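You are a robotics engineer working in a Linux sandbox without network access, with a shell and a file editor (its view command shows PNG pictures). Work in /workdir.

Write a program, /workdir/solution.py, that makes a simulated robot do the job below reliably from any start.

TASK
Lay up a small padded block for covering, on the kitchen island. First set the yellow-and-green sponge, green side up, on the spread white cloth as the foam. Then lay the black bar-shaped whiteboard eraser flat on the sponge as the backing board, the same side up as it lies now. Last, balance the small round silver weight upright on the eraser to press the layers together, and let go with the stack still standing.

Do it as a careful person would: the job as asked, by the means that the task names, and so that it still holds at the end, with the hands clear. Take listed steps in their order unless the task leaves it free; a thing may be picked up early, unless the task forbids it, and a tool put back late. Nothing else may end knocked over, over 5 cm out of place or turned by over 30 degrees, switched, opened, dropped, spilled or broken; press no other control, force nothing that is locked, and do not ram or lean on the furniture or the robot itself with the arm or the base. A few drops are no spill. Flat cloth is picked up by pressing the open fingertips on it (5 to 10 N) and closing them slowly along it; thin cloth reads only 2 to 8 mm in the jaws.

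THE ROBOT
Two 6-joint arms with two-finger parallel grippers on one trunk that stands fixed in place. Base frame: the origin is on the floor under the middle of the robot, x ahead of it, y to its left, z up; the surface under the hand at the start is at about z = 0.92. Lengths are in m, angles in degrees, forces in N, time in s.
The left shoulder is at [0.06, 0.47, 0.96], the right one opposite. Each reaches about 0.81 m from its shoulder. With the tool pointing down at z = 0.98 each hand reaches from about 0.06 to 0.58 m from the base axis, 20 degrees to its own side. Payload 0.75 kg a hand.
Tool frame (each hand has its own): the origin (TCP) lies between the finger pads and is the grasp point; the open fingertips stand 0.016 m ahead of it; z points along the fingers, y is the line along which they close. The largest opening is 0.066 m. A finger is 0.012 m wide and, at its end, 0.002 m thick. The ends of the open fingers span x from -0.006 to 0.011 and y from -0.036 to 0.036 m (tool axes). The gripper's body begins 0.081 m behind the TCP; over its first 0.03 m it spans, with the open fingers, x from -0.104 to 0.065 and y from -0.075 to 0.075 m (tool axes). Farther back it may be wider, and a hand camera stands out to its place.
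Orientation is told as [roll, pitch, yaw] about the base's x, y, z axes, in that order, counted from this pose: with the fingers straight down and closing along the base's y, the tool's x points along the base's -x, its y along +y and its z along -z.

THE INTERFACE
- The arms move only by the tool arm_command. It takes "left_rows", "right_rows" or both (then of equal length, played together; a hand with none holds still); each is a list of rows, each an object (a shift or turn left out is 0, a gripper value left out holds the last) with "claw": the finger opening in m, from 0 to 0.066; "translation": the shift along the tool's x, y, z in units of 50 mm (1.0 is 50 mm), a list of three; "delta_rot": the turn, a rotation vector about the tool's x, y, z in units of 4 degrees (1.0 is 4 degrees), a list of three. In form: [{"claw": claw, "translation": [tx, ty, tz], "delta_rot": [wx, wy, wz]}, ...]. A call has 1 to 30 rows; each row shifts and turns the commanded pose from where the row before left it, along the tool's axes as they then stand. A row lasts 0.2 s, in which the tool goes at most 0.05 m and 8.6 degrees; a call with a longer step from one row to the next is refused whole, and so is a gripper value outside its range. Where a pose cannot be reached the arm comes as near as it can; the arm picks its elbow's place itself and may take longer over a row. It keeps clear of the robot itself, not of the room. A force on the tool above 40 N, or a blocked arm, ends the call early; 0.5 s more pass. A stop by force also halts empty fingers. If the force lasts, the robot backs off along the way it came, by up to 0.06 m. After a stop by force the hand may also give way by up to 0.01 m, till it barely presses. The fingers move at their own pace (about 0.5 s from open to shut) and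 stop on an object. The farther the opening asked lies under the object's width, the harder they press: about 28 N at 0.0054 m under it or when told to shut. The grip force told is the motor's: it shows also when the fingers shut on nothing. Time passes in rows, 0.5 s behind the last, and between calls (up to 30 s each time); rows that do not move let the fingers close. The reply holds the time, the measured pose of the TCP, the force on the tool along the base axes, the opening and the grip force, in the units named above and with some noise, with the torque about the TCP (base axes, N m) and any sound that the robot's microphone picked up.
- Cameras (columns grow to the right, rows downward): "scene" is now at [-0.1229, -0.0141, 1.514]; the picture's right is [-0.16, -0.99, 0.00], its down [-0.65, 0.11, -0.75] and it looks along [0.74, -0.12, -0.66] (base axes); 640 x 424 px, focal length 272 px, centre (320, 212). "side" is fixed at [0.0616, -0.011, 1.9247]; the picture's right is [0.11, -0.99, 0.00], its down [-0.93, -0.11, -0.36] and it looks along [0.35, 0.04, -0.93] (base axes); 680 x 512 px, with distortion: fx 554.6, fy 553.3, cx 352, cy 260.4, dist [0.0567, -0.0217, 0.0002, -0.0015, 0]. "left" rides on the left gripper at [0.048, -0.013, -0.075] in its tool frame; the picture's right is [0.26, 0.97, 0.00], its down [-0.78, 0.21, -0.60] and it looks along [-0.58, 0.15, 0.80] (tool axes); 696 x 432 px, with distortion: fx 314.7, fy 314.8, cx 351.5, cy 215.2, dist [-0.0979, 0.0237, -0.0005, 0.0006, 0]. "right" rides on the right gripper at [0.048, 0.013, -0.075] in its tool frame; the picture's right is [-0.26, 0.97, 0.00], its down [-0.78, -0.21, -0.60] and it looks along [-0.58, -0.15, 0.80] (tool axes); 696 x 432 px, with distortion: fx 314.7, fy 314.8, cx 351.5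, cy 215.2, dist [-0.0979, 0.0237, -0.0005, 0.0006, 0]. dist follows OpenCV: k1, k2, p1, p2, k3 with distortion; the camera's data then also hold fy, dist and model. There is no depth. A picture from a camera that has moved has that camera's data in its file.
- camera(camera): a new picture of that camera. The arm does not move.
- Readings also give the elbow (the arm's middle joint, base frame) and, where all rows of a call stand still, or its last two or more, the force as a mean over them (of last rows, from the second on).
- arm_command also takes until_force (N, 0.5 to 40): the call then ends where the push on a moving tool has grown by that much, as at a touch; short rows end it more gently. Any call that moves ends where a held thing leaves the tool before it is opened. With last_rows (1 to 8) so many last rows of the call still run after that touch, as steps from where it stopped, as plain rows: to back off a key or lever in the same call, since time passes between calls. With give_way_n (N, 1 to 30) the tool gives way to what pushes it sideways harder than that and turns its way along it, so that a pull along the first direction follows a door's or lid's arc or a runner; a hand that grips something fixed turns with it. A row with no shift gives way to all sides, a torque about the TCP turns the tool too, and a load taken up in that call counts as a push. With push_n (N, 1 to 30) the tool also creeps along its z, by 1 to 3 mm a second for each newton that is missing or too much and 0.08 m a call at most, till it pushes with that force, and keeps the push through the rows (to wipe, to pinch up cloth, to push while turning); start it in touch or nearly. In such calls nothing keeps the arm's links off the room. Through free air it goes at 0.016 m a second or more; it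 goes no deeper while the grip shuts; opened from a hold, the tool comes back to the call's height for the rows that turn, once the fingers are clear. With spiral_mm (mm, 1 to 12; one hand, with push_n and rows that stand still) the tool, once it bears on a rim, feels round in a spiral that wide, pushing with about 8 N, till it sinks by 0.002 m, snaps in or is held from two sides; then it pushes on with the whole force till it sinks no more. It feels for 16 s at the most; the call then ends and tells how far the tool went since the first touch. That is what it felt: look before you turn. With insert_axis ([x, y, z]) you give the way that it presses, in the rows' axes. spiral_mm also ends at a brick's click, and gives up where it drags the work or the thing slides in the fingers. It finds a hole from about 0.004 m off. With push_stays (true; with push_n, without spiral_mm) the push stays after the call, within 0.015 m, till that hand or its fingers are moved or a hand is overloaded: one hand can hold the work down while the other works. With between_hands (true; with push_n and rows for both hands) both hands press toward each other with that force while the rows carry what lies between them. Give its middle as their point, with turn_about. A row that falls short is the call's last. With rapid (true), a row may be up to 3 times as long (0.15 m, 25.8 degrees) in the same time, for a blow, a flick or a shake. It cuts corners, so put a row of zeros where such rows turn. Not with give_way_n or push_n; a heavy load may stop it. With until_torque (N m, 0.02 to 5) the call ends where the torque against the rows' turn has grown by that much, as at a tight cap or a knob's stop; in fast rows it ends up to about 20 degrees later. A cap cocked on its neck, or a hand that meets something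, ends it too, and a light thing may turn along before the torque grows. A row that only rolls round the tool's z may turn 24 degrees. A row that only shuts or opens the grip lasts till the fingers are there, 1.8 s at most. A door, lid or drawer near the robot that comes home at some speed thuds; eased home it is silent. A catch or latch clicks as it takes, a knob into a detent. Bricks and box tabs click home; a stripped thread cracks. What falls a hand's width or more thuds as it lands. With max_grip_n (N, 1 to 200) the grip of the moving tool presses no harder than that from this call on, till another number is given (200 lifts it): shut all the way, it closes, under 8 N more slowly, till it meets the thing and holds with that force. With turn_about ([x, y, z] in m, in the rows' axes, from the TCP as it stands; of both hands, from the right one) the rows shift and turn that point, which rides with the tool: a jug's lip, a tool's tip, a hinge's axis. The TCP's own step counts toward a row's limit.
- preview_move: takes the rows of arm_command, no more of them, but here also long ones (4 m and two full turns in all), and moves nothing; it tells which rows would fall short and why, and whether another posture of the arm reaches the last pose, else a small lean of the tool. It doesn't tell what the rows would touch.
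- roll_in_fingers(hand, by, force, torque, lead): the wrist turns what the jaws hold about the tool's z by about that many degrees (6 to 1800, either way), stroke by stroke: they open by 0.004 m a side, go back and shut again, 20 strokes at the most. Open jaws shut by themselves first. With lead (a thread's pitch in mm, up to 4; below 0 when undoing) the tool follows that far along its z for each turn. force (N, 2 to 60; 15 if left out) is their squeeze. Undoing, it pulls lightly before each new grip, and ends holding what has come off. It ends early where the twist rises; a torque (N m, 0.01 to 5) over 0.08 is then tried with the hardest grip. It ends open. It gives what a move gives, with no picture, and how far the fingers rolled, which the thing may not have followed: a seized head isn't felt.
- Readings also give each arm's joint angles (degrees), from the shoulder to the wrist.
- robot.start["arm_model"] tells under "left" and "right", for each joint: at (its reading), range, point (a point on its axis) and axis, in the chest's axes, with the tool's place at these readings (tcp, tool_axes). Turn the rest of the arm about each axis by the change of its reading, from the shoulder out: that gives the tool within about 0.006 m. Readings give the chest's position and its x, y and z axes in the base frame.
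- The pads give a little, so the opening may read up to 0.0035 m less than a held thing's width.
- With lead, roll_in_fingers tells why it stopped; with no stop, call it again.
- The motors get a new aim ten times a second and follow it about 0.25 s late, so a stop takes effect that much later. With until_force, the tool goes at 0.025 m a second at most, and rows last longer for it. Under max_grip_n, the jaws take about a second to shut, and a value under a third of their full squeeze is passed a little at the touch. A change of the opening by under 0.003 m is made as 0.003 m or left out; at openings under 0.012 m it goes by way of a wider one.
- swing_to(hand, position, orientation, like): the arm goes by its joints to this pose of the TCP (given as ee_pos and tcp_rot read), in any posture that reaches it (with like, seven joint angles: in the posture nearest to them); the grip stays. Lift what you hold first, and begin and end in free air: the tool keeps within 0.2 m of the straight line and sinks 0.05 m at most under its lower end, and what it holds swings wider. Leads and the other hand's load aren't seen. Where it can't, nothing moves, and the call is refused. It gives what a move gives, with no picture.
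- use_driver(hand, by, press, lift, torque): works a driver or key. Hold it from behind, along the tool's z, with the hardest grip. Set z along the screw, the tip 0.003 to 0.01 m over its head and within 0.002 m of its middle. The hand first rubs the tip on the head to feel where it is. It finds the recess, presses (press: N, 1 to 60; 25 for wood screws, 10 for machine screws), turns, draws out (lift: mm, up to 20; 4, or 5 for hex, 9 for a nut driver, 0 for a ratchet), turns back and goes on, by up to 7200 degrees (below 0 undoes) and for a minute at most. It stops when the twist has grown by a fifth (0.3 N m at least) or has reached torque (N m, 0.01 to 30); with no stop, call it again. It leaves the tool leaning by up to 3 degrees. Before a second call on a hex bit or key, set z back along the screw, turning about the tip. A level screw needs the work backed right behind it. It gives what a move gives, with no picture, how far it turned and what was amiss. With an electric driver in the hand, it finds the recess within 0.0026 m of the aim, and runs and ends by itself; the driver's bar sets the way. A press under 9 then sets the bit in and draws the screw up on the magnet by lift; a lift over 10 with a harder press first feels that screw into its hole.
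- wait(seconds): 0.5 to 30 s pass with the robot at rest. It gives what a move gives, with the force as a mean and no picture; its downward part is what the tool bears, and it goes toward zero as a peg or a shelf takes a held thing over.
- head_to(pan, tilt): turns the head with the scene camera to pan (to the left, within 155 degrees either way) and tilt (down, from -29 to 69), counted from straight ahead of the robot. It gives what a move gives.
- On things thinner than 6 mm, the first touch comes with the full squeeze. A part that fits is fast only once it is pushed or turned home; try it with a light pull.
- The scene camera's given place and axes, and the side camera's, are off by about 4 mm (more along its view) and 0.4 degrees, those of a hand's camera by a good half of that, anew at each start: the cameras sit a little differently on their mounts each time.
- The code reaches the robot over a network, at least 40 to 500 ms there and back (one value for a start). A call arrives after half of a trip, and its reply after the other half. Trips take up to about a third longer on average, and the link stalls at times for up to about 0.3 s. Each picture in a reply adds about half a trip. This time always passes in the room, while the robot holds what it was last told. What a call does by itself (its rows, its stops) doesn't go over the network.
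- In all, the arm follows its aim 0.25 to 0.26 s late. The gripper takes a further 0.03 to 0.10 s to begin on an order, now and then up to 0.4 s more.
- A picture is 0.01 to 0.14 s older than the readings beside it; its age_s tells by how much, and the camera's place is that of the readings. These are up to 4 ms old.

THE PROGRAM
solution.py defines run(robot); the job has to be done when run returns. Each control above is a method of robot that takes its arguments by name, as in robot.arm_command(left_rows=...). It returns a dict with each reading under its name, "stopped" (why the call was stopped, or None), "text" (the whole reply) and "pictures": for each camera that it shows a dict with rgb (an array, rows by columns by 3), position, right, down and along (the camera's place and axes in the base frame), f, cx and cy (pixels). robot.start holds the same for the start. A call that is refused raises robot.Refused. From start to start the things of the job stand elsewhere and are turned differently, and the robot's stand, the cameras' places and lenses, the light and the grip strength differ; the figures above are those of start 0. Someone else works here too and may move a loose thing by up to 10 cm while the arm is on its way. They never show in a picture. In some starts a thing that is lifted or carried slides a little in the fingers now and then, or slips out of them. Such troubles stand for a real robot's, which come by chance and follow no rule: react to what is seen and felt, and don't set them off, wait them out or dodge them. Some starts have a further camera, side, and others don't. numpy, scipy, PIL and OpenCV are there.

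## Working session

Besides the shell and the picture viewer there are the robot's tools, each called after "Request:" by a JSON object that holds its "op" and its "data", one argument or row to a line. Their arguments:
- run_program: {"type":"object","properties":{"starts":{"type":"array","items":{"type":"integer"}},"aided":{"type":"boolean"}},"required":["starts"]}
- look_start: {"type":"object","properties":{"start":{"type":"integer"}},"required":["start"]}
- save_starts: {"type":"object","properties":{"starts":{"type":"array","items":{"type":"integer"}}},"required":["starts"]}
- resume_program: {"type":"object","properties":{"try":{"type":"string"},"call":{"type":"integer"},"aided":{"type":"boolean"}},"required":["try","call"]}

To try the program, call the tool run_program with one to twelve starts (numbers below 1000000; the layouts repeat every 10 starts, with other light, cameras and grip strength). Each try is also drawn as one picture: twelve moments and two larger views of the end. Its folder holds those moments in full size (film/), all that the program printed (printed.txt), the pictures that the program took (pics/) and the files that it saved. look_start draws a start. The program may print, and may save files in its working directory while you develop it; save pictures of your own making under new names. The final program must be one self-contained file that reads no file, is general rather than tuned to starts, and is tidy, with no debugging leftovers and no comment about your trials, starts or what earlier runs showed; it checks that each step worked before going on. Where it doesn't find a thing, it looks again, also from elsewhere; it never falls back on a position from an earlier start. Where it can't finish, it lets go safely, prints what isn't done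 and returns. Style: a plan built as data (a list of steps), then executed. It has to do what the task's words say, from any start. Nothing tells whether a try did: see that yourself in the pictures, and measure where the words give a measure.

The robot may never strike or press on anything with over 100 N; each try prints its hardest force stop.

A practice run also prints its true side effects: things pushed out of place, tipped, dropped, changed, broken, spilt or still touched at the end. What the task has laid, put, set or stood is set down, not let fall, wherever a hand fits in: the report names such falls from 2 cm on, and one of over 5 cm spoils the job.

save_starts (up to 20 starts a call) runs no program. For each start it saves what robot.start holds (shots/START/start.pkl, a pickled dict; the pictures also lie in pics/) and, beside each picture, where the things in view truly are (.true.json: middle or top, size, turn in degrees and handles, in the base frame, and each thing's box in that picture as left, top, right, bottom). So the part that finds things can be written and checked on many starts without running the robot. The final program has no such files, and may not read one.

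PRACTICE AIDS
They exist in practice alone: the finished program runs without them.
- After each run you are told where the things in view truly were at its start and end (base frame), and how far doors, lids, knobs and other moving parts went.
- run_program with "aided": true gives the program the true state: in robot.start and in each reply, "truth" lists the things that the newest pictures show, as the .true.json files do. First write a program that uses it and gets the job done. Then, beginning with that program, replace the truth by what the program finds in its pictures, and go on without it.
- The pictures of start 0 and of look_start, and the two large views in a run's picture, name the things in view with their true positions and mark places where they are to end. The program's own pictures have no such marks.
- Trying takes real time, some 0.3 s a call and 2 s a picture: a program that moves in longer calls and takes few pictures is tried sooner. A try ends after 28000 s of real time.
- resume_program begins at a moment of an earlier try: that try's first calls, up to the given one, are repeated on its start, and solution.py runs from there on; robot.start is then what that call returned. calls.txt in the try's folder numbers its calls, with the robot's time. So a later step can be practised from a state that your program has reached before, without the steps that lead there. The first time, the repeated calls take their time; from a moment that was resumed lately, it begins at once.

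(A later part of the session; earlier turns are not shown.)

```bash
cd /workdir; cat dev/p0_head.py dev/p1_vision.py
```

```text
"""Lay up a padded block: sponge on the cloth, eraser on the sponge, weight on the eraser.

The head camera maps the counter and finds the things.  Each hand picture is matched against the
grain of that map, which gives the hand's true pose; the joint readings only bridge short moves.
"""
import contextlib
import copy
import itertools
from dataclasses import dataclass

import cv2
import numpy as np
from scipy import ndimage
from scipy.optimize import least_squares
from scipy.spatial import ConvexHull
from scipy.spatial.transform import Rotation

TOP = 0.92  # height of the counter
UP = np.array([0.0, 0.0, 1.0])


class Trouble(Exception):
    """A move or a look did not go as planned."""


# ------------------------------------------------------------------ geometry

def turn_of(vector):
    """The rotation matrix of a rotation vector, or of each in an array."""
    return Rotation.from_rotvec(np.reshape(vector, (-1, 3))).as_matrix().reshape(*np.shape(vector), 3)


def rot_x(angle):
    return turn_of(np.multiply.outer(angle, [1.0, 0.0, 0.0]))


def rot_y(angle):
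    return turn_of(np.multiply.outer(angle, [0.0, 1.0, 0.0]))


def rot_z(angle):
    return turn_of(np.multiply.outer(angle, UP))


def vector_of(turn):
    return Rotation.from_matrix(turn).as_rotvec()


def bearing(vector):
    return np.arctan2(vector[..., 1], vector[..., 0])


def distance(a, b):
    """Distance over the counter, heights left aside."""
    return np.linalg.norm((a - b)[..., :2], axis=-1)


@dataclass(frozen=True)
class Pose:
    """A position and a rotation matrix, or matching arrays of them."""
    pos: np.ndarray
    rot: np.ndarray

    def __matmul__(self, other):
        return Pose(self.pos + (self.rot @ other.pos[..., None])[..., 0], self.rot @ other.rot)

    def __getitem__(self, index):
        return Pose(self.pos[index], self.rot[index])

    def inverse(self):
        return Pose(-self.rot.T @ self.pos, self.rot.T)

    def apply(self, points):
        return points @ self.rot.swapaxes(-1, -2) + (self.pos if self.pos.ndim == 1 else self.pos[..., None, :])

    def shifted(self, shift):
        return Pose(self.pos + shift, self.rot)

    def nudged(self, change):
        """Shifted along its own axes by the first three numbers, turned about them by the last three."""
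        return self @ Pose(change[:3], turn_of(change[3:]))

    @property
    def yaw(self):
        return bearing(self.rot[..., 0])


def standing(x, y, z, yaw=0.0):
    x, y, z, yaw = np.broadcast_arrays(x, y, z, yaw)
    return Pose(np.stack([x, y, z], -1).astype(float), rot_z(yaw))


def lattice(xs, ys, zs):
    return np.array(list(itertools.product(xs, ys, zs)), float)


# ------------------------------------------------------------------ pictures

def blur(image, sigma):
    return cv2.GaussianBlur(image.astype(np.float32), (0, 0), sigma)


def ramp(value, zero, one):
    return np.clip((value - zero) / (one - zero), 0, 1)


def pick_pixels(image, pixels, method=cv2.INTER_LINEAR):
    """The image's values at these pixels, however they are arranged."""
    flat = pixels.reshape(-1, 2).astype(np.float32)
    sheet = np.resize(flat, (len(flat) // 512 + 1, 512, 2))
    values = cv2.remap(image, sheet, None, method, borderMode=cv2.BORDER_REPLICATE)
    return values.ravel()[:len(flat)].reshape(pixels.shape[:-1])


class View:
    """A picture with its camera.  After balance(), colours count from the counter's own."""

    def __init__(self, picture):
        axes = np.array([picture["right"], picture["down"], picture["along"]]).T
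        self.camera = Pose(np.array(picture["position"], float), turn_of(vector_of(axes)))
        self.focal = np.array([picture["f"], picture.get("fy", picture["f"])])
        self.centre = np.array([picture["cx"], picture["cy"]]) - 0.5
        self.dist = picture.get("dist", np.zeros(5))
        red, green, blue = np.moveaxis(np.log(picture["rgb"].astype(np.float32) + 10), 2, 0)
        self.light = (red + green + blue) / 3
        self.green = blur(green - (red + blue) / 2, 0.7)
        self.warm = blur(red - blue, 0.7)
        self.rgb = picture['rgb'] #DEV
        self.clear = np.zeros_like(self.light)
        self.clear[2:-2, 2:-2] = 1

    def project(self, points, camera=None):
        local = (camera or self.camera).inverse().apply(points)
        depth = np.maximum(local[..., 2], 1e-4)
        x, y = np.clip(local[..., 0] / depth, -9, 9), np.clip(local[..., 1] / depth, -9, 9)
        k1, k2, p1, p2, k3 = self.dist
        r2 = np.minimum(x * x + y * y, 3.0)
        gain = 1 + r2 * (k1 + r2 * (k2 + r2 * k3))
        bent = [x * gain + 2 * p1 * x * y + p2 * (r2 + 2 * x * x),
                y * gain + 2 * p2 * x * y + p1 * (r2 + 2 * y * y)]
        return np.stack(bent, -1) * self.focal + self.centre

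    def shows(self, pixels):
        return pick_pixels(self.clear, pixels) > 0.99

    def without(self, bodies, margin=0.002):
        """The same view, less what these convex bodies cover."""
        view = copy.copy(self)
        view.clear = self.clear.copy()
        for points in bodies:
            points = points[self.camera.inverse().apply(points)[:, 2] > 0.004]
            if len(points) > 2:
                hull = cv2.convexHull(self.project(points).round().astype(np.int32))
                cv2.fillConvexPoly(view.clear, hull, 0)
                cv2.polylines(view.clear, [hull], True, 0, 1 + int(2 * margin * self.pixels_per_metre(points.mean(0))))
        return view

    def hiding(self, mask):
        """The same view, less the larger patches of this mask."""
        view = copy.copy(self)
        patches = cv2.morphologyEx(mask.astype(np.uint8), cv2.MORPH_OPEN, np.ones((5, 5), np.uint8))
        view.clear = self.clear * (cv2.dilate(patches, np.ones((3, 3), np.uint8)) == 0)
        return view

    def colour_at(self, points):
        """The typical light, green and warm of these places, or None if too few of them show."""
        pixels = self.project(points[::1 + len(points) // 20000])
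        pixels = pixels[self.shows(pixels)]
        if len(pixels) < 300:
            return None
        return [np.median(pick_pixels(channel, pixels)) for channel in (self.light, self.green, self.warm)]

    def balance(self, stone_colour):
        for channel, level in zip((self.light, self.green, self.warm), stone_colour):
            channel -= level

    def pixels_per_metre(self, point):
        return self.focal[0] / max(self.camera.inverse().apply(point)[2], 0.03)

    def find_edges(self, image, pixels, normals, span, width=3):
        """Along each normal, the offset at which the image falls the most, and by how much."""
        steps = np.arange(-span - width, span + width + 1)
        rays = pixels[:, None] + steps[:, None] * normals[:, None]
        aside = (normals[:, ::-1] * [1, -1])[:, None] * width / 2
        profiles = sum(pick_pixels(image, rays + k * aside) for k in (-1, 0, 1)) / 3
        slope = np.linspace(0.4, 1, width)
        kernel = np.concatenate([slope, [0], -slope[::-1]]) / slope.sum()
        blocked = ndimage.maximum_filter1d(~self.shows(rays), len(kernel), axis=1)
        fall = np.where(blocked, 0, ndimage.correlate1d(profiles, kernel, axis=1))[:, width:-width]
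        at = (fall * (1 - 0.3 * np.linspace(-1, 1, 2 * span + 1) ** 2))[:, 1:-1].argmax(1) + 1
        before, peak, after = (fall[np.arange(len(at)), at + k] for k in (-1, 0, 1))
        return at - span + vertex(before, peak, after), peak


def vertex(before, peak, after):
    """Where between three samples the parabola through them has its top."""
    return np.clip(0.5 * (before - after) / np.minimum(before + after - 2 * peak, -1e-9), -1, 1)


def fit_edges(view, image, outline, pose, spread, spans, least_fall, tolerance=0.0012):
    """Move a body until its outline lies on the image's edges.

    outline(pose) gives points of the body and their directions along its silhouette; spread is how
    far each of the pose's six freedoms may be off.  Returns the pose and the share of the visible
    outline that found an edge.
    """
    change, support = np.zeros(6), 0.0
    for span in spans:
        now = pose.nudged(change * spread)
        points, along = outline(now)
        pixels = view.project(now.apply(points))
        ahead = view.project(now.apply(points + 1e-4 * along)) - pixels
        normals = ahead[:, ::-1] * [1, -1] / (np.linalg.norm(ahead, axis=1, keepdims=True) + 1e-12)
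        scale = view.pixels_per_metre(now.pos)
        offsets, fall = view.find_edges(image, pixels, normals, max(2, int(span * scale)), 2 + (scale > 1200))
        good = fall > least_fall
        if good.sum() < 6:
            return pose, 0.0
        edges, slack = pixels + offsets[:, None] * normals, max(1.0, 0.15 * span * scale)

        def misses(x):
            return ((view.project(pose.nudged(x * spread).apply(points[good])) - edges[good]) * normals[good]).sum(1)

        change = least_squares(lambda x: np.append(np.arcsinh(np.arcsinh(misses(x) / slack)), x), change, max_nfev=15).x
        on_edge = np.abs(misses(change)) < max(1.5, tolerance * scale)
        support = on_edge.sum() / max(view.shows(pixels).sum(), good.sum(), 0.25 * len(points))
    return pose.nudged(change * spread), support


# ------------------------------------------------------------------ the counter

BOARD_HEIGHT = 0.045  # the cutting board with what lies on it
CELL = 0.0015
CELLS = np.stack(np.meshgrid(np.arange(0.15, 1.0, CELL), np.arange(-0.65, 0.6, CELL), TOP,
                             indexing="ij"), -1)[:, :, 0]
PLACES = CELLS[::2, ::2]  # the coarser grid on which things are sought


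def disc(radius):
    return cv2.getStructuringElement(cv2.MORPH_ELLIPSE, (2 * round(radius / CELL) + 1,) * 2)


def largest_patch(mask):
    labels, count = ndimage.label(mask)
    return labels == 1 + np.bincount(labels.ravel())[1:].argmax() if count else mask > 0


def stone_grain(view, cells):
    """The stone's speckle as seen from above, and the cells where the view shows bare stone."""
    pixels = view.project(cells)
    density = np.minimum(*(np.linalg.norm(np.gradient(pixels, axis=k), axis=-1) for k in (0, 1)))
    smooth = ramp(density, 1.5, 3.0)
    light = ((1 - smooth) * pick_pixels(view.light, pixels, cv2.INTER_CUBIC)
             + smooth * pick_pixels(blur(view.light, 1.3), pixels))
    green, warm = (blur(pick_pixels(channel, pixels), 2) for channel in (view.green, view.warm))
    bare = view.shows(pixels) & (density > 0.15) & (green > -0.024) & (green < 0.06) & (np.abs(warm) < 0.2)
    speckle = blur(light, 0.7) - blur(light, 2.2)
    speckle /= np.sqrt(blur(speckle ** 2, 3)) + 0.012
    return (speckle * cv2.erode(bare.astype(np.uint8), disc(0.003))).astype(np.float32), bare


class Counter:
    """A map of the counter from the head camera: its speckle, its outline and what stands on it."""

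    def __init__(self, view):
        ahead = CELLS[(CELLS[..., 0] > 0.3) & (np.abs(CELLS[..., 1]) < 0.2)]
        self.colour = view.colour_at(ahead[pick_pixels(view.warm, view.project(ahead)) < 0.55])
        view.balance(self.colour)
        self.grain, self.bare = stone_grain(view, CELLS)
        patch = largest_patch(cv2.morphologyEx(self.bare.astype(np.uint8), cv2.MORPH_OPEN, disc(0.012)))
        top = cv2.fillConvexPoly(np.zeros(patch.shape, np.uint8),
                                 cv2.convexHull(cv2.findNonZero(patch.astype(np.uint8))), 1)
        self.top = top > 0
        self.bare &= self.top
        self.inland = ndimage.distance_transform_edt(np.pad(self.top, 1))[1:-1, 1:-1] * CELL
        wood = (pick_pixels(view.warm, view.project(CELLS)) > 0.4).astype(np.uint8)
        wood = cv2.morphologyEx(wood, cv2.MORPH_OPEN, disc(0.045))
        self.off_board = ndimage.distance_transform_edt(wood == 0) * CELL if wood.any() else self.inland + 1

    def add(self, view):
        """Fill in the stone that was covered so far."""
        grain, bare = stone_grain(view, CELLS)
        self.grain = np.where(self.grain == 0, grain, self.grain)
        self.bare |= bare & self.top

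    @staticmethod
    def lookup(layer, points):
        index = np.round((points[..., :2] - CELLS[0, 0, :2]) / CELL).astype(int)
        return layer[np.clip(index[..., 0], 0, layer.shape[0] - 1), np.clip(index[..., 1], 0, layer.shape[1] - 1)]

    def colour_in(self, view):
        return view.colour_at(CELLS[self.bare & (distance(CELLS, view.camera.pos) < 0.4)])

    def match(self, view, reach, half=12):
        """Pairs of places: where patches of speckle seem to lie, and where the map has them."""
        near = np.argwhere(distance(CELLS[::8, ::8], view.camera.pos) < 0.33) * 8
        (top, left), (bottom, right) = near.min(0), near.max(0)
        cells = CELLS[top:bottom, left:right]
        grain, bare = stone_grain(view, cells)
        cover = cv2.blur(bare.astype(np.float32), (2 * half + 1,) * 2, borderType=cv2.BORDER_CONSTANT)
        spots = np.argwhere(cover[half:-half:9, half:-half:9] > 0.7) * 9 + half
        spots = spots[np.argsort(distance(cells[tuple(spots.T)], view.camera.pos))[:220]]
        padded = np.pad(self.grain, reach + half)[top:, left:]
        pairs = []
        for i, j in spots:
            size = 2 * (reach + half) + 1
            score = cv2.matchTemplate(padded[i:i + size, j:j + size],
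                                      grain[i - half:i + half + 1, j - half:j + half + 1], cv2.TM_CCORR)
            a, b = np.unravel_index(score.argmax(), score.shape)
            if min(a, b) > 0 and max(a, b) < 2 * reach:
                shift = [a - reach + vertex(*score[a - 1:a + 2, b]), b - reach + vertex(*score[a, b - 1:b + 2]), 0]
                pairs.append([cells[i, j], cells[i, j] + CELL * np.array(shift)])
        return np.array(pairs).reshape(-1, 2, 3)

    def register(self, view):
        """Correct the view's camera pose by the speckle; False, and no change, if it does not match."""
        guess, spread = view.camera, np.array([0.015] * 3 + [0.07] * 3)
        change = np.zeros(6)
        for reach, tolerance in ((30, 0.003), (8, 0.002), (4, 0.0015)):
            pairs = self.match(view, reach)
            agree = np.zeros(len(pairs), bool)
            if len(pairs) >= 10:
                flags = cv2.findHomography(pairs[:, 0, :2], pairs[:, 1, :2], cv2.RANSAC, tolerance, maxIters=3000)[1]
                agree = agree if flags is None else flags.ravel() > 0
            if agree.sum() < 10:
                view.camera = guess
                return False
            rays, places = view.camera.inverse().apply(pairs[agree, 0]), pairs[agree, 1]

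            def misses(x):
                camera = guess.nudged(x * spread)
                down = rays @ camera.rot.T
                hits = camera.pos + down * (TOP - camera.pos[2]) / down[:, 2:]
                return np.concatenate([(hits - places)[:, :2].ravel() / 0.0005, x])

            result = least_squares(misses, change, loss="soft_l1")
            change = result.x
            view.camera = guess.nudged(change * spread)
        close = np.linalg.norm(result.fun[:-6].reshape(-1, 2), axis=1) < 2.0
        view.quality=(int(close.sum()),len(pairs)) #DEV
        if close.sum() < max(20, 0.4 * len(pairs)) or np.abs(change).max() > 2.5:
            view.camera = guess
            return False
        return True
```

```bash
cd /workdir; cat dev/p2_things.py dev/p3_arm.py
```

```text
# ------------------------------------------------------------------ the things

# How far a thing may be off the pose that a fit starts from: along its x, y, z, and about them.
ON_THE_FLAT = (0.01, 0.01, 0.0003, 0, 0, 0.3)
ASKEW = (0.01, 0.01, 0.002, 0.05, 0.05, 0.3)
IN_THE_JAWS = (0.004, 0.0005, 0.003, 0.01, 0.1, 0.01)


def slab(length, width, low, high, corner):
    """Points of an upright slab with rounded corners."""
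    angles = np.radians([quarter + part for quarter in (0, 90, 180, 270) for part in (1, 30, 60, 89)])
    ring = np.stack([np.cos(angles), np.sin(angles)], 1)
    ring = np.sign(ring) * [length / 2 - corner, width / 2 - corner] + corner * ring
    return np.array([[x, y, z] for z in (low, high) for x, y in ring])


class Thing:
    """A thing of the job.  Its pose is that of the middle of its underside, x along its length."""
    name, size, corner = "", np.zeros(3), 0.004
    flat, plain = False, False  # too thin to be in the way; of one colour that nothing else has
    ways = np.radians([0, 180])  # turns that leave it as it was
    turns = np.radians(np.arange(0, 180, 10))  # turns that tell its poses apart
    mark_height, mark_size = 0.0, np.zeros(2)  # the patch that likeness() marks
    tolerance, least_support, least_fill, least_seen = 0.0012, 0.55, 0.6, 0.04  # for a fit to count
    least_score = 0.2  # for a guess to count
    least_slope = -1.0  # sine of the angle from above under which its outline misleads
    tip_height, inset = 0.0, 0.0  # in a grip: the fingertips over its underside, and past its axis
    sink = 0.0  # how far the hand is pushed down from there before it shuts
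    shows_in_jaws = False  # whether the hand's camera can tell how it sits in the grip
    squeeze, gaps = 0.0, (0.0, 0.0)  # the grip's force, and the openings that tell of a good hold
    holds = standing([0], 0, 0)  # where it can be gripped; the jaws close along their y
    rolls = (0,)  # how far the jaws may lean sideways in a grip that only brings it nearer
    slack = 0.0025  # how far off its target it may be set down
    sag = 0.0  # how far its free end may come to hang down when it is carried
    margin = 0.0  # how far inside the rim of the layer under it its middle has to be

    def __init__(self):
        self.pose = None
        self.ruled_out = []  # places where it seemed to be from afar, but could not be taken
        self.setbacks = 0
        self.footprint = lattice(np.linspace(-0.5, 0.5, 5), np.linspace(-0.5, 0.5, 4), [0]) * self.size

    @property
    def top(self):
        return self.pose.pos[2] + self.size[2]

    def rule_out(self):
        """Forget its pose; unless its colour is unmistakable, distrust that place from now on."""
        self.ruled_out += [] if self.plain else [self.pose.pos]
        self.pose = None

    def hull(self, pose=None):
        return (pose or self.pose).apply(slab(*self.size[:2], 0, self.size[2], self.corner))

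    def beyond(self, points):
        """How far these points lie outside its footprint."""
        local = np.abs(self.pose.inverse().apply(points)[..., :2]) - self.size[:2] / 2 + self.corner
        return np.linalg.norm(np.maximum(local, 0), axis=-1) + np.minimum(local.max(-1), 0) - self.corner

    def bears(self, points):
        """Whether something with its middle at each of these points would rest on it."""
        return self.beyond(points) < 0

    def cut_from(self, view):
        """The view less this thing."""
        return view.without([self.hull()])

    def likeness(self, view, floor=TOP):
        """For each pixel, 0 to 1: how much it looks like the thing resting at that height."""
        raise NotImplementedError

    def body(self, eye):
        """Points round the part that likeness() marks, as seen from the eye (in the thing's frame)."""
        raise NotImplementedError

    def outline(self, view, pose, count=72):
        points = self.body(pose.inverse().apply(view.camera.pos))
        local = (view.camera.inverse() @ pose).apply(points)
        loop = points[ConvexHull(local[:, :2] / np.maximum(local[:, 2:], 0.005)).vertices]
        sides = np.roll(loop, -1, 0) - loop
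        lengths = np.linalg.norm(sides, axis=1)
        marks = (np.arange(count) + 0.5) / count * lengths.sum()
        side = np.searchsorted(lengths.cumsum(), marks)
        along = sides[side] / lengths[side, None]
        return loop[side] + along * (marks - lengths.cumsum()[side] + lengths[side])[:, None], along

    def fill(self, view, likeness, pose):
        """How well the inside of the outline looks like the thing, and the share of it in view."""
        rim = self.outline(view, pose)[0]
        inside = np.concatenate([rim.mean(0) + part * (rim - rim.mean(0)) for part in (0.3, 0.5, 0.7, 0.85)])
        pixels = view.project(pose.apply(inside))
        seen = view.shows(pixels)
        return (pick_pixels(likeness, pixels)[seen].mean() if seen.any() else 0.0), seen.mean()

    def fit(self, view, pose, spread=ON_THE_FLAT, reach=0.012):
        """The thing's exact pose near this one, or None if the view does not bear it out."""
        eye = view.camera.pos - pose.pos - self.mark_height * UP
        if eye[2] < self.least_slope * np.linalg.norm(eye):
            return None
        spread = np.array(spread) * [1, 1, 1, 1, 1, len(self.turns) > 1]
        likeness = self.likeness(view, pose.pos[2])
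        pose, support = fit_edges(view, likeness, lambda at: self.outline(view, at), pose, spread,
                                  (reach, reach / 2, 0.003, 0.002), 0.25, self.tolerance)
        fill, seen = self.fill(view, likeness, pose)
        self.last=(round(float(support),2),round(float(fill),2),round(float(seen),2)); self.lastpose=pose #DEV
        return pose if support > self.least_support and fill > self.least_fill and seen > self.least_seen else None

    def fit_resting(self, view, pose):
        """Fit it as lying flat, or else as lying a little askew on a fold or on the soft sponge."""
        return self.fit(view, pose) or (self.fit(view, pose, ASKEW) if self.plain else None)

    def lingers(self, view):
        """Whether it may still be where it was, for all that this view shows."""
        fill, seen = self.fill(view, self.likeness(view, self.pose.pos[2]), self.pose)
        DEV.say('   lingers', round(float(fill), 2), seen) #DEV
        return fill > 0.55 * self.least_fill or seen < 0.04

    def doubt(self, view, cells, floor):
        """What speaks against a blob of likeness at each cell."""
        return 0.0

    def guesses(self, view, counter, floor, allowed):
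        """Likely poses at that height and at the allowed places, each with its score."""
        cells = PLACES + (floor - TOP + self.mark_height) * UP
        pixels = view.project(cells)
        rays = cells - view.camera.pos
        behind = view.camera.pos + rays * (TOP - view.camera.pos[2]) / np.minimum(rays[..., 2:], -1e-3)
        likeness = pick_pixels(self.likeness(view, floor), pixels)
        likeness *= view.shows(pixels) & counter.lookup(counter.top, behind)
        half = int(np.linalg.norm(self.mark_size) / (4 * CELL)) + 6
        x, y = np.mgrid[-half:half + 1, -half:half + 1] * 2 * CELL
        scores = []
        for turn in self.turns:
            along, across = np.cos(turn) * x + np.sin(turn) * y, np.cos(turn) * y - np.sin(turn) * x
            beyond = np.maximum(np.abs(along) - self.mark_size[0] / 2, np.abs(across) - self.mark_size[1] / 2)
            inside, around = (beyond < 0) & (beyond > -0.035), (beyond > 0.007) & (beyond < 0.017)
            scores.append(cv2.filter2D(likeness, -1, np.float32(inside / inside.sum() - around / around.sum())))
        best = np.max(scores, 0) - self.doubt(view, cells, floor)
        best *= (counter.lookup(counter.inland, cells) > 0.008) & (cells[..., 0] < 0.8)
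        peaks = np.argwhere((best == ndimage.maximum_filter(best, 15)) & (best > self.least_score) & allowed)
        self.scores=sorted([round(float(best[i,j]),2) for i,j in peaks])[::-1][:4] #DEV
        return [(best[i, j], standing(*cells[i, j, :2], floor, self.turns[np.argmax([s[i, j] for s in scores])]))
                for i, j in peaks]


class Cloth(Thing):
    """Known by its white."""
    name, size = "cloth", np.array([0.202, 0.202, 0.005])
    flat = True
    ways = np.radians([0, 90, 180, 270])
    turns = np.radians(np.arange(0, 90, 10))
    mark_height, mark_size = size[2], size[:2]
    tolerance, least_support, least_fill = 0.006, 0.33, 0.45
    cover = None  # the cells of the counter that it covers; pushed against a thing, it gives way

    def map_cover(self, view):
        pixels, beyond = view.project(CELLS + self.size[2] * UP), self.beyond(CELLS)
        white = np.where(view.shows(pixels), pick_pixels(self.likeness(view), pixels) > 0.4, beyond < 0)
        white = largest_patch(white & (beyond < 0.03)) | (beyond < -0.055)
        self.cover = cv2.morphologyEx(white.astype(np.uint8), cv2.MORPH_CLOSE, disc(0.06)) > 0

    def bears(self, points):
        return Counter.lookup(self.cover, points)

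    def cut_from(self, view):
        return view

    def likeness(self, view, floor=TOP):
        return ramp(blur(view.light, 1.0), 0.15, 0.6) * ramp(view.warm, 0.4, 0.2) * ramp(view.green, 0.06, 0.02)

    def body(self, eye):
        return slab(*self.size[:2], 0.001, self.size[2], self.corner)


class Sponge(Thing):
    """Known by its green pad.  It is as wide as the open jaws, so it is gripped across a corner."""
    name, size, corner = "sponge", np.array([0.095, 0.065, 0.031]), 0.008
    plain = True
    mark_height, mark_size = 0.028, size[:2]
    tolerance, least_slope = 0.0016, 0.25
    tip_height, inset = 0.007, 0.0
    squeeze, gaps = 5, (0.018, 0.050)
    holds = standing(-0.032, np.array([-0.017, 0.017]), 0, np.radians([45, -45]))
    slack, sag, margin = 0.006, 0.03, 0.07

    def cut_from(self, view):
        return view.hiding(view.green > 0.12)

    def likeness(self, view, floor=TOP):
        return ramp(view.green, 0.04, 0.2) * ramp(view.warm, 0.45, 0.15)

    def body(self, eye):
        return slab(*self.size[:2], self.size[2] - 0.006, self.size[2] - 0.0004, self.corner)


class Eraser(Thing):
    """Known by its black."""
    name, size = "eraser", np.array([0.100, 0.030, 0.026])
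    plain = True
    mark_height, mark_size = 0.016, np.array([0.104, 0.036])
    least_support = 0.68
    tip_height, inset = 0.006, 0.010
    squeeze, gaps = 25, (0.025, 0.0315)
    rolls = (-18, -9, 0, 9, 18)
    shows_in_jaws = True
    margin = 0.016

    def likeness(self, view, floor=TOP):
        if floor > TOP + 0.02:  # the sponge's green bleeds into its edges
            return ramp(view.green, 0.16, 0.04) * ramp(blur(view.light, 0.7), -0.2, -0.5)
        return ramp(view.green, 0.0, -0.04) * ramp(blur(view.light, 0.7), 0.0, -0.4)

    def body(self, eye):
        return np.vstack([slab(*self.size[:2], 0, self.size[2] - 0.0035, self.corner),
                          slab(*self.size[:2] - 0.005, 0, self.size[2], 0.002)])


class Weight(Thing):
    """Known by the cap of its dome, which mirrors the grey room while its wall mirrors the stone."""
    name, size, corner = "weight", np.array([0.040, 0.040, 0.027]), 0.0199
    dome_foot, dome_radii = 0.0163, np.array([0.0169, 0.0169, 0.0087])
    ways, turns = np.radians(np.arange(0, 360, 15)), np.zeros(1)
    mark_height, mark_size = 0.022, np.array([0.026, 0.026])
    least_score, least_support, least_fill, least_seen, least_slope = 0.4, 0.57, 0.5, 0.3, 0.36
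    tip_height, inset, sink = 0.001, 0.009, 0.003  # it tapers, so only the rim at its foot gives a hold
    squeeze, gaps = 28, (0.0365, 0.0398)

    def likeness(self, view, floor=TOP):
        light = blur(view.light, 0.7)
        glint = np.ones((1 + 2 * int(view.focal[0] * 0.002 / max(view.camera.pos[2] - floor, 0.08)),) * 2, np.uint8)
        cap = ramp(cv2.morphologyEx(light, cv2.MORPH_OPEN, glint), 0.36, 0.22)
        if floor > TOP + 0.02:  # the eraser is grey as well, but darker
            cap *= ramp(light, -0.55, -0.3)
        return cap * (ramp(view.green, -0.005, -0.042) if floor < TOP + 0.003 else ramp(view.green, 0.0, -0.025))

    def body(self, eye):
        around, up = (a.ravel() for a in np.meshgrid(np.radians(np.arange(0, 360, 6)), np.radians(np.arange(0, 90, 2))))
        ball = np.stack([np.cos(around) * np.cos(up), np.sin(around) * np.cos(up), np.sin(up)], 1)
        points, normals = ball * self.dome_radii + self.dome_foot * UP, ball / self.dome_radii
        normals /= np.linalg.norm(normals, axis=1, keepdims=True)
        rays = (points - eye) / np.linalg.norm(points - eye, axis=1, keepdims=True)
        facing = (rays * normals).sum(1)
        cap = (facing < 0) & (rays[:, 2] - 2 * facing * normals[:, 2] > -0.035)
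        return points[cap] if cap.sum() > 20 else points

    def fit(self, view, pose, *args):
        """From afar the cap is too small for its edges to tell more than its blob."""
        if view.pixels_per_metre(pose.pos) > 700:
            return super().fit(view, pose, *args)
        fill, seen = self.fill(view, self.likeness(view, pose.pos[2]), pose)
        bright = (pick_pixels(view.light, view.project(pose.apply(0.6 * self.footprint))) > -0.35).mean()
        hides_eraser = pose.pos[2] < TOP + 0.05 or bright > 0.12
        self.last=(round(float(fill),2),round(float(bright),2)); self.lastpose=pose #DEV
        return pose if fill > 0.52 and seen > 0.5 and hides_eraser else None

    def doubt(self, view, cells, floor):
        """A lamp's glare is grey as well, but its surroundings are bright where the weight's are shaded."""
        if floor > TOP + 0.003:
            return 0.0
        light = pick_pixels(view.light, view.project(cells))
        x, y = np.mgrid[-10:11, -10:11] * 2 * CELL
        ring = ((np.hypot(x, y) > 0.018) & (np.hypot(x, y) < 0.028)).astype(np.float32)
        glare = cv2.filter2D(light, -1, ring / ring.sum()) - cv2.blur(light, (35, 35))
        return 1.5 * np.maximum(glare, -0.1) + ramp(blur(light, 3), -0.3, -0.6)


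# ------------------------------------------------------------------ the arms

SHOULDER = {"left": np.array([0.06, 0.47, 0.96]), "right": np.array([0.06, -0.47, 0.96])}
UPPER_ARM, FOREARM, HAND = 0.3059, 0.300, 0.200
LONGEST_REACH = 0.602  # shoulder to wrist, short of a straight elbow
POINTING_DOWN = np.diag([-1.0, 1.0, -1.0])
WIDE_OPEN, EMPTY = 0.066, 0.012  # the jaws' widest opening, and one under which they hold nothing

# One finger in the tool's frame, y counted outward from its pad.
FINGERTIP = lattice([-0.005, 0.008], [0, 0.003], [0.016])
BLADE = np.vstack([FINGERTIP, lattice([0.026], [0.024], [-0.046]), lattice([-0.03], [0.008, 0.026], [-0.055])])
KNUCKLE = np.vstack([lattice([0.026], [0.005, 0.024], [-0.046]), lattice([0.02], [0.007, 0.026], [-0.06])])
FINGER_EDGES = np.array([[[0.0156, 0.0178, -0.0195], [0.0077, 0.0028, 0.0178]],
                         [[0.0066, 0.0001, 0.0163], [-0.0033, 0.0001, 0.0152]],
                         [[-0.0008, -0.0001, 0.0174], [-0.0211, 0.0055, -0.0392]]])
PALM = np.vstack([lattice(np.linspace(-0.104, 0.065, 6), np.linspace(-0.075, 0.075, 5), [-0.081]),
                  lattice([-0.104, 0.065], np.linspace(-0.075, 0.075, 5), [-0.115]),
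                  lattice([-0.05, 0.05], [-0.05, 0, 0.05], [-0.16, -0.2])])


def both_fingers(points, gap):
    return [(points + [0, gap / 2, 0]) * [1, side, 1] for side in (-1, 1)]


def finger_outline(gap):
    """Points on the fingers' silhouette, and its direction there."""
    parts = np.concatenate([np.linspace(0.08, 0.92, count) for count in (14, 5, 14)])[:, None]
    edges = np.repeat(FINGER_EDGES, (14, 5, 14), axis=0)
    along = edges[:, 1] - edges[:, 0]
    return np.vstack(both_fingers(edges[:, 0] + parts * along, gap)), np.vstack([along * [1, -1, 1], -along])


def joints_for(side, tool):
    """Waist, upper arm's lean, elbow's bend and the three wrist angles; no bend means out of reach."""
    wrist = tool.pos - HAND * tool.rot[..., 2] - SHOULDER[side]
    cos_bend = np.clip(((wrist ** 2).sum(-1) - UPPER_ARM ** 2 - FOREARM ** 2) / (2 * UPPER_ARM * FOREARM), -1, 1)
    waist, bend = bearing(wrist), np.arccos(cos_bend)
    lean = (np.arctan2(distance(wrist, 0), wrist[..., 2])
            - np.arctan2(FOREARM * np.sin(bend), UPPER_ARM + FOREARM * cos_bend))
    m = (rot_z(waist) @ rot_y(lean + bend)).swapaxes(-1, -2) @ tool.rot
    return np.stack([waist, lean, bend, np.arctan2(m[..., 1, 2], m[..., 0, 2]),
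                     np.arccos(np.clip(m[..., 2, 2], -1, 1)), np.arctan2(m[..., 2, 1], -m[..., 2, 0])], -1)


def tool_at(side, joints):
    upper = rot_z(joints[0]) @ rot_y(joints[1])
    fore = upper @ rot_y(joints[2])
    rot = fore @ rot_z(joints[3]) @ rot_y(joints[4]) @ rot_z(joints[5])
    return Pose(SHOULDER[side] + UPPER_ARM * upper[:, 2] + FOREARM * fore[:, 2] + HAND * rot[:, 2], rot)


def joint_lag(joints, slack):
    """How far each joint rests off its command: slack is 0 after a forward move, 1 after a backward one."""
    tool = np.sin(joints[1] + joints[2] + joints[4])
    lever = UPPER_ARM * np.sin(joints[1]) + FOREARM * np.sin(joints[1] + joints[2]) + HAND * tool
    low = np.array([-0.12, 2.0 * lever - 0.56, 0.0, -0.16, 0.1 * tool - 0.2, -0.16])
    high = np.array([0.14, 2.75 * lever + 1.08, 0.75 - 0.5 * tool, 0.14, 0.2 * tool + 0.2, 0.16])
    return np.radians(low + slack * (high - low))


def stance_of(side, tool):
    """The wrist's distance and bearing from the shoulder, the tool's height and its three turns."""
    wrist = tool.pos - HAND * tool.rot[:, 2] - SHOULDER[side]
    turns = Rotation.from_matrix(rot_z(-bearing(wrist)) @ tool.rot @ POINTING_DOWN).as_euler("ZXY")
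    return np.array([distance(wrist, 0), bearing(wrist), tool.pos[2], *turns])


def tools_in(side, stances):
    """The tool's poses for rows of stances, drawn in where they lie out of reach."""
    out, waist, height = stances[:, :3].T
    rot = rot_z(waist) @ Rotation.from_euler("ZXY", stances[:, 3:]).as_matrix() @ POINTING_DOWN
    up = height - HAND * rot[:, 2, 2] - SHOULDER[side][2]
    out = np.minimum(out, np.sqrt(LONGEST_REACH ** 2 - up ** 2))
    return Pose(SHOULDER[side] + np.stack([out * np.cos(waist), out * np.sin(waist), up], 1) + HAND * rot[..., 2], rot)


class Arm:
    """One arm.  Its methods take and give true poses; `error` leads from the readings to them."""

    def __init__(self, robot, side):
        self.robot, self.side = robot, side
        self.slack = np.full(6, 0.5)
        self.error = Pose(np.zeros(3), np.eye(3))  # in axes that turn with the arm's bearing
        self.held, self.grip = None, None  # the thing in the jaws, and its pose in the tool's frame
        self.among_things = False  # low enough to have to rise before going anywhere
        self.stone_colour = None
        self.read(robot.start)
        self.given_mount = self.reading.inverse() @ View(robot.start["pictures"][side]).camera
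        self.mount_errors = []
        outward = np.sign(SHOULDER[side][1])
        self.rest = Pose(np.array([0.27, 0.62 * outward, 1.13]), rot_z(0.6 * outward) @ POINTING_DOWN)

    def read(self, reply):
        turn = Rotation.from_euler("xyz", reply[self.side + "_tcp_rot"], degrees=True).as_matrix()
        self.reading = Pose(np.array(reply[self.side + "_ee_pos"]), turn @ POINTING_DOWN)
        self.gap = reply[self.side + "_finger_gap"]
        self.reply = reply #DEV
        self.carry_along()

    def hold(self, thing, grip):
        self.held, self.grip = thing, grip
        self.carry_along()

    def carry_along(self):
        if self.held:
            self.held.pose = self.pose @ self.grip

    @property
    def parked(self):
        return np.linalg.norm(self.pose.pos - self.rest.pos) < 0.05

    def error_at(self, pos):
        axes = rot_z(bearing(pos - SHOULDER[self.side]))
        return Pose(axes @ self.error.pos, axes @ self.error.rot @ axes.swapaxes(-1, -2))

    @property
    def pose(self):
        error = self.error_at(self.reading.pos)
        return Pose(self.reading.pos + error.pos, error.rot @ self.reading.rot)

    def reading_for(self, pose):
        error = self.error_at(pose.pos - self.error_at(pose.pos).pos)
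        return Pose(pose.pos - error.pos, error.rot.swapaxes(-1, -2) @ pose.rot)

    def learn(self, pose):
        """Take note that the tool truly stands at this pose."""
        axes = rot_z(bearing(self.reading.pos - SHOULDER[self.side]))
        self.error = Pose(axes.T @ (pose.pos - self.reading.pos), axes.T @ pose.rot @ self.reading.rot.T @ axes)
        self.carry_along()

    @property
    def mount(self):
        """The hand camera's pose in the tool's frame, corrected by where it sees the fingers."""
        return self.given_mount.shifted(-np.median(self.mount_errors or [np.zeros(3)], axis=0))

    def bodies(self):
        """Convex bodies that cover the fingers, the palm and the forearm."""
        waist, lean = joints_for(self.side, self.reading)[:2]
        elbow = SHOULDER[self.side] + UPPER_ARM * (rot_z(waist) @ rot_y(lean))[:, 2]
        joint = lattice(*[[-0.045, 0.045]] * 3)
        forearm = np.vstack([self.pose.apply(-HAND * UP) + joint, elbow + joint])
        fingers = both_fingers(np.vstack([BLADE, KNUCKLE]), self.gap)
        palm = np.vstack([PALM, *both_fingers(KNUCKLE, self.gap)])
        return [self.pose.apply(part) for part in (*fingers, palm)] + [forearm]

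    def picture(self):
        """A view from the hand, less the fingers."""
        view = View(self.robot.camera(camera=self.side)["pictures"][self.side])
        self.reading = view.camera @ self.given_mount.inverse()
        self.carry_along()
        if self.held is None and self.gap > WIDE_OPEN - 0.002:
            seen, support = fit_edges(view, -view.light, lambda _: finger_outline(self.gap), self.reading,
                                      np.array([0.003] * 3 + [0] * 3), (0.006, 0.003, 0.0015, 0.001), 0.15, 0.0004)
            if support > 0.7:
                self.mount_errors.append((self.reading.inverse() @ seen).pos)
            self.fsup=support #DEV
        view.camera = self.pose @ self.mount
        fingers = both_fingers(BLADE, self.gap) + both_fingers(KNUCKLE, self.gap)
        return view.without([self.pose.apply(part) for part in fingers], 0.001)

    def command(self, rows, **options):
        for first in range(0, len(rows), 30):
            reply = self.robot.arm_command(**{self.side + "_rows": rows[first:first + 30]}, **options)
            self.read(reply)
            if self.held and (self.gap < EMPTY or "left the tool" in (reply["stopped"] or "")):
                lost, self.held = self.held, None
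                lost.pose = None
                raise Trouble(f"the {lost.name} has slipped out of the fingers")
            if reply["stopped"]:
                raise Trouble(f"the {self.side} arm was stopped: {reply['stopped']}")

    def follow(self, stances, step):
        """Lead the tool through these stances, commanding ahead of the joints' sag and friction."""
        joints = joints_for(self.side, self.reading)
        aim, rows = tool_at(self.side, joints - joint_lag(joints, self.slack)), []
        for ahead in joints_for(self.side, tools_in(self.side, stances)):
            self.slack = np.clip(self.slack - (ahead - joints) / np.radians(0.08), 0, 1)
            last, joints, aim = aim, ahead, tool_at(self.side, ahead - joint_lag(ahead, self.slack))
            move = last.inverse() @ aim
            turn = vector_of(move.rot)
            length, angle = np.linalg.norm(move.pos), np.degrees(np.linalg.norm(turn))
            parts = int(max(length / min(1.5 * step, 0.048), angle / 8)) + 1
            for part in range(parts):
                rows.append({"translation": (turn_of(-turn * part / parts) @ move.pos / parts / 0.05).tolist(),
                             "delta_rot": (np.degrees(turn) / parts / 4).tolist()})
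        self.command(rows + [{}])

    def way_to(self, goal, step):
        """Stances from here to the goal, in terms of the readings."""
        start, end = stance_of(self.side, self.reading), stance_of(self.side, self.reading_for(goal))
        length = max(np.linalg.norm(goal.pos - self.pose.pos), np.abs(end - start)[[1, 3, 4, 5]].max() / 3.5)
        return np.linspace(start, end, int(length / step) + 2)

    def move(self, goal, step=0.008):
        """Go the short way to a pose nearby."""
        self.follow(self.way_to(goal, step)[1:], step)

    def travel(self, goal, headroom, step=0.025):
        """Go to a pose, rising wherever headroom(tool poses) falls below zero."""
        stances = self.way_to(goal, step)
        tools = tools_in(self.side, stances)
        error = self.error_at(tools.pos)
        lift = np.maximum(-headroom(Pose(tools.pos + error.pos, error.rot @ tools.rot)), 0)
        apart = np.abs(np.subtract.outer(*[np.arange(len(lift))] * 2))
        lifted = stances + np.outer((lift - 0.6 * step * np.maximum(apart - 1, 0)).max(1), np.eye(6)[2])
        self.follow(np.vstack([lifted, stances[-1:]]), step)

    def open(self, gap=WIDE_OPEN):
        self.held = None
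        self.command([{"claw": gap}, {}, {}])

    def shut(self, squeeze):
        self.command([{"claw": 0.0}, {}, {}], max_grip_n=squeeze)
```

```bash
cd /workdir; cat dev/p4_plan.py dev/p5_scene.py
```

```text
# ------------------------------------------------------------------ choosing arm, grip and way

FINGER_POINTS = np.vstack([FINGERTIP, KNUCKLE, *np.linspace(FINGERTIP[[0, 1, 3]], BLADE[[5, 6, 4]], 5)[1:]])
HAND_POINTS = np.vstack([PALM, *both_fingers(FINGER_POINTS, WIDE_OPEN)])
HAND_MARGINS = np.where(np.arange(len(HAND_POINTS)) < len(PALM), 0.006, -0.002)
TIP = np.array([0.0015, 0.0, 0.016])  # midway between the fingertips
TIP_PATHS = lattice([-0.005, 0.008], [-0.034, -0.024, 0.024, 0.034], [0.016])  # as the jaws shut
SPOTS = lattice(np.arange(0.3, 0.7, 0.03), np.arange(-0.39, 0.4, 0.03), [TOP])


@dataclass
class Leg:
    """One move of a thing by one arm; grip is the tool's pose in the thing's frame."""
    cost: float
    arm: Arm
    grip: Pose
    source: Pose
    target: Pose
    final: bool


def grips_for(thing, rolls=(0,)):
    """Grips on the thing, and what each costs.  A tilt above zero hangs the camera under the fingers."""
    tilt, roll, hold = lattice(np.radians(np.arange(-40, 66, 5)), np.radians(rolls), range(len(thing.holds.pos))).T
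    rot = rot_x(roll) @ rot_y(-tilt) @ POINTING_DOWN
    grips = Pose(-rot @ (TIP - thing.inset * UP), rot)
    lowest = grips.apply(np.vstack(both_fingers(FINGERTIP, WIDE_OPEN)))[..., 2].min(1)
    grips = thing.holds[hold.astype(int)] @ grips.shifted(np.outer(thing.tip_height - lowest, UP))
    return grips, (tilt / 0.7) ** 2 + (tilt / 0.9) ** 4 + (roll / 0.25) ** 2


def drawn_back(tool, height):
    """The tool raised by this much, and drawn back along its tilt."""
    lean = tool.rot[:, 2] * [1, 1, 0] / tool.rot[2, 2]
    return tool.shifted(height * (UP + lean / max(1.0, np.linalg.norm(lean) / 0.6)))


def headroom(tools, relief, points=HAND_POINTS, margins=HAND_MARGINS):
    """How far each pose of the tool keeps these points over what stands on the counter."""
    places = tools.apply(points)
    return (places[..., 2] - Counter.lookup(relief, places) - margins).min(-1)


def effort(arm, tools, relief):
    """How awkward each pose of the tool is to work at (infinite if it won't do), and the wrist's turn."""
    joints = np.degrees(joints_for(arm.side, arm.reading_for(tools.shifted(0.025 * UP))))
    bend, twist, pitch, turn = np.moveaxis(joints[..., 2:], -1, 0)
    cost = 3 * ramp(bend, 50, 15) ** 2 + ramp(np.abs(turn), 60, 170) ** 2 * 0.4 + ramp(pitch, 105, 120)
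    able = (bend > 12) & (pitch > 15) & (pitch < 120) & (np.abs(twist) < 80) & (np.abs(turn) < 167)
    able[able] = headroom(tools[able], relief) > 0
    return np.where(able, cost, np.inf), np.radians(turn)


def leg_costs(arm, grips, sources, targets, relief):
    """The cost of a move from each source to each target with each grip."""
    poses, costs = grips
    take, turn_from = effort(arm, sources[:, None] @ poses, relief)
    put, turn_to = effort(arm, targets[:, None] @ poses, relief)
    return take[:, None] + put + costs + 0.12 * (turn_from[:, None] - turn_to) ** 2


def best_leg(arm, grips, sources, targets, relief, extra, final):
    costs = leg_costs(arm, grips, sources, targets, relief) + extra
    source, target, grip = np.unravel_index(costs.argmin(), costs.shape)
    return Leg(costs.min(), arm, grips[0][grip], sources[source], targets[target], final)


def choose_leg(arms, thing, goals, goal_costs, relief, room, snags):
    """The thing's next move: straight to a goal, or to a free spot from which that is easier; None if none.

    With no goals it is only set aside.  A thing in the jaws keeps its arm and grip.  After
    repeated setbacks the grip is varied.
    """
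    holder = next((arm for arm in arms if arm.held is thing), None)
    here = thing.pose @ standing(0, 0, 0, [0] if holder else thing.ways)

    def best(targets, costs, final):
        grips = (holder.grip.inverse()[None], 0) if holder else grips_for(thing, (0,) if final else thing.rolls)
        whims = np.random.default_rng(thing.setbacks).random((len(here.pos), 1, len(grips[0].pos)))
        costs = costs[:, None] + whims * np.clip(2 * thing.setbacks - 2, 0, 6)
        if not holder:
            costs = costs + 4 * Counter.lookup(snags, (here[:, None] @ grips[0]).apply(TIP_PATHS)).mean(-1)[:, None]
        return [best_leg(arm, grips, here, targets, relief, costs, final) for arm in ([holder] if holder else arms)]

    legs = best(goals, goal_costs, True) if goals else []
    if all(leg.cost > (4.0 if holder else 1.5) for leg in legs):
        spots = SPOTS[(distance(SPOTS, thing.pose.pos) < 0.33) & (Counter.lookup(room, SPOTS) > 0.03)]
        yaws = np.radians(np.arange(0, 360, 20))
        stops = standing(*np.repeat(spots, len(yaws), 0).T, np.tile(yaws, len(spots)))
        space = Counter.lookup(room, stops.apply(thing.footprint)).min(1)
        costs = 1.0 + 2 * distance(stops.pos, thing.pose.pos) + ramp(space, 0.05, 0.015)
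        if goals and len(spots):
            onward = np.min([leg_costs(arm, grips_for(thing), stops, goals, relief).min(2) for arm in arms], 0)
            alike = (onward + goal_costs).min(1).reshape(len(spots), -1, len(yaws) // 2 if len(thing.turns) > 1 else 1)
            costs += np.broadcast_to(alike.min(1, keepdims=True), alike.shape).ravel()
        useful = np.isfinite(costs) & (space > 0.015)
        if useful.any():
            legs += best(stops[useful], costs[useful], False)
    return min((leg for leg in legs if np.isfinite(leg.cost)), key=lambda leg: leg.cost, default=None)


# ------------------------------------------------------------------ what is where

class Scene:
    """What is known of the counter and the things, and the looks that keep it up to date."""
    HEAD_LOOKS = ((0, 42), (14, 36), (-14, 48))  # pan and tilt

    def __init__(self, robot, arms, things):
        self.robot, self.arms, self.things = robot, arms, things
        self.counter = None
        self.head_look = None

    def held(self, thing):
        return any(arm.held is thing for arm in self.arms)

    def others(self, thing):
        return [other for other in self.things if other is not thing and other.pose]

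    def floor_under(self, thing, points):
        """The height at which the thing would rest with its middle at each of these points."""
        heights = np.full(points.shape[:-1], TOP)
        for layer in self.things[:self.things.index(thing)]:
            if layer.pose and not self.held(layer):
                heights = np.maximum(heights, layer.top * layer.bears(points))
        return heights

    def may_rest(self, thing, pose):
        """Whether its middle would be borne at this pose, and no part of it be inside another layer."""
        floors = self.floor_under(thing, np.vstack([pose.pos, pose.apply(0.7 * thing.footprint)]))
        return floors[0] > pose.pos[2] - 0.009 and floors.max() < pose.pos[2] + 0.009

    def rests_on(self, thing, support, margin=0.0):
        return bool(thing.pose and support.pose and not self.held(thing)
                    and abs(thing.pose.pos[2] - support.top) < 0.006 and support.beyond(thing.pose.pos) < -margin)

    def relocate(self, thing, pose, unseen):
        """Take note of the thing's new pose; unseen things that rest on it are presumed to have gone along."""
        for other in unseen:
            if self.rests_on(other, thing):
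                self.relocate(other, pose @ thing.pose.inverse() @ other.pose, unseen)
        thing.pose = pose

    def relief(self, thing=None):
        """The height of what stands on the counter, this thing and the flat cloth left aside."""
        heights = np.where(self.counter.off_board < 0.012, TOP + BOARD_HEIGHT, TOP)
        for other in self.others(thing):
            if not other.flat:
                heights = np.where(other.beyond(CELLS) < 0.012, np.maximum(heights, other.top), heights)
        return heights

    def snags(self, thing):
        """Where fingertips that reach down for the thing would land on a cloth beside it."""
        covers = [other.cover for other in self.others(thing) if other.flat and not other.bears(thing.pose.pos)]
        return ndimage.binary_dilation(np.any(covers + [np.zeros(CELLS.shape[:2])], 0), disc(0.005))

    def room(self, thing):
        """How far each place is from the other things, the board and the counter's rim."""
        return np.min([self.counter.inland - 0.02, self.counter.off_board]
                      + [other.beyond(CELLS) for other in self.others(thing)], 0)

    def head_view(self, look=0):
        """A picture from the head, less the arms.  The first one maps the counter."""
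        if self.head_look != look:
            self.robot.head_to(pan=self.HEAD_LOOKS[look][0], tilt=self.HEAD_LOOKS[look][1])
            self.head_look = look
        view = View(self.robot.camera(camera="scene")["pictures"]["scene"])
        if self.counter is None:
            self.counter = Counter(view)
            DEV.head(self, view) #DEV
            return view
        view.balance(self.counter.colour)
        view = view.without([body for arm in self.arms if not arm.parked for body in arm.bodies()], 0.004)
        if look == 0 and all(arm.parked for arm in self.arms):
            self.counter.add(view)
        DEV.head(self, view) #DEV
        return view

    def hand_view(self, arm):
        """A picture from the hand.  Where it shows enough stone, it also tells where the hand is.

        A load that has slid in the fingers is followed as well.
        """
        view = arm.picture()
        stone = view.without([thing.hull() for thing in self.others(None)], 0.003)
        arm.stone_colour = self.counter.colour_in(stone) or arm.stone_colour
        if arm.stone_colour is None:
            raise Trouble(f"the {arm.side} camera does not see the counter")
        view.balance(arm.stone_colour)
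        if self.counter.register(stone):
            view.camera = stone.camera
            arm.learn(view.camera @ arm.mount.inverse())
            view.quality = stone.quality #DEV
        DEV.view(self, arm, view) #DEV
        if arm.held and arm.held.shows_in_jaws:
            seen = arm.held.fit(view, arm.held.pose, IN_THE_JAWS, 0.008)
            DEV.held(arm, arm.held, view, seen) #DEV
            arm.hold(arm.held, arm.pose.inverse() @ (seen or arm.held.pose))
        return view

    def unhidden(self, view, thing, floor):
        """The view less the other things that stand higher than this floor."""
        for other in self.others(thing):
            if other.top > floor + 0.003:
                view = other.cut_from(view)
        for layer in self.things[self.things.index(thing) + 1:]:
            if layer.plain:
                view = view.hiding(layer.likeness(view) > 0.6)
        return view

    def confirm(self, thing, view):
        """The thing's exact pose, if the view shows it about where it was."""
        floor = self.floor_under(thing, thing.pose.pos)
        pose = standing(*thing.pose.pos[:2], floor, thing.pose.yaw)
        pose = thing.fit_resting(self.unhidden(view, thing, floor), pose)
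        DEV.found('confirm', thing, view, pose) #DEV
        return pose

    def search(self, thing, view, allowed):
        """The thing's pose at one of the allowed places, on whatever it would rest on there."""
        floors, guesses = self.floor_under(thing, PLACES), []
        for floor in np.unique(floors[allowed]):
            rest, there = self.unhidden(view, thing, floor), ndimage.maximum_filter(floors == floor, 5)
            guesses += [(*guess, rest) for guess in thing.guesses(rest, self.counter, floor, allowed & there)]
        for _, guess, rest in sorted(guesses, key=lambda guess: -guess[0])[:5]:
            pose = thing.fit_resting(rest, guess)
            thing.scores = round(float(_), 2) #DEV
            DEV.found('search', thing, view, pose) #DEV
            if pose and self.may_rest(thing, pose):
                alike = pose @ standing(0, 0, 0, thing.ways)
                return alike[np.cos(alike.yaw - (thing.pose or pose).yaw).argmax()]
        return None

    def track(self, arm, thing, within):
        """Look at the thing from the hand; it has to be about where it was.  True if it was measured."""
        view, was = self.hand_view(arm), thing.pose
        seen = self.confirm(thing, view) or self.search(thing, view, distance(PLACES, was.pos) < 0.12)
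        if seen is None:
            if not thing.lingers(view):
                thing.rule_out()
                raise Trouble(f"the {thing.name} is not where it was")
            return False
        self.relocate(thing, seen, self.things)
        if np.linalg.norm(seen.pos - was.pos) > within or np.cos(seen.yaw - was.yaw) < np.cos(0.3):
            raise Trouble(f"the {thing.name} has been moved")
        return True

    def look_round(self):
        """Update all things from the head, turning it while one is missing; returns those not seen."""
        missing = [thing for thing in self.things if not self.held(thing)]
        for look in range(len(self.HEAD_LOOKS)):
            view = self.head_view(look)
            for thing in list(missing):
                allowed = np.all([distance(PLACES, place) > 0.02 for place in thing.ruled_out + [np.zeros(3)]], 0)
                seen = (thing.pose and self.confirm(thing, view)) or self.search(thing, view, allowed)
                if seen:
                    missing.remove(thing)
                    if not thing.pose or np.linalg.norm(seen.pos - thing.pose.pos) > 0.012:
                        self.relocate(thing, seen, missing)
                    if thing.flat:
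                        thing.map_cover(view)
            if not missing:
                break
        return missing
```

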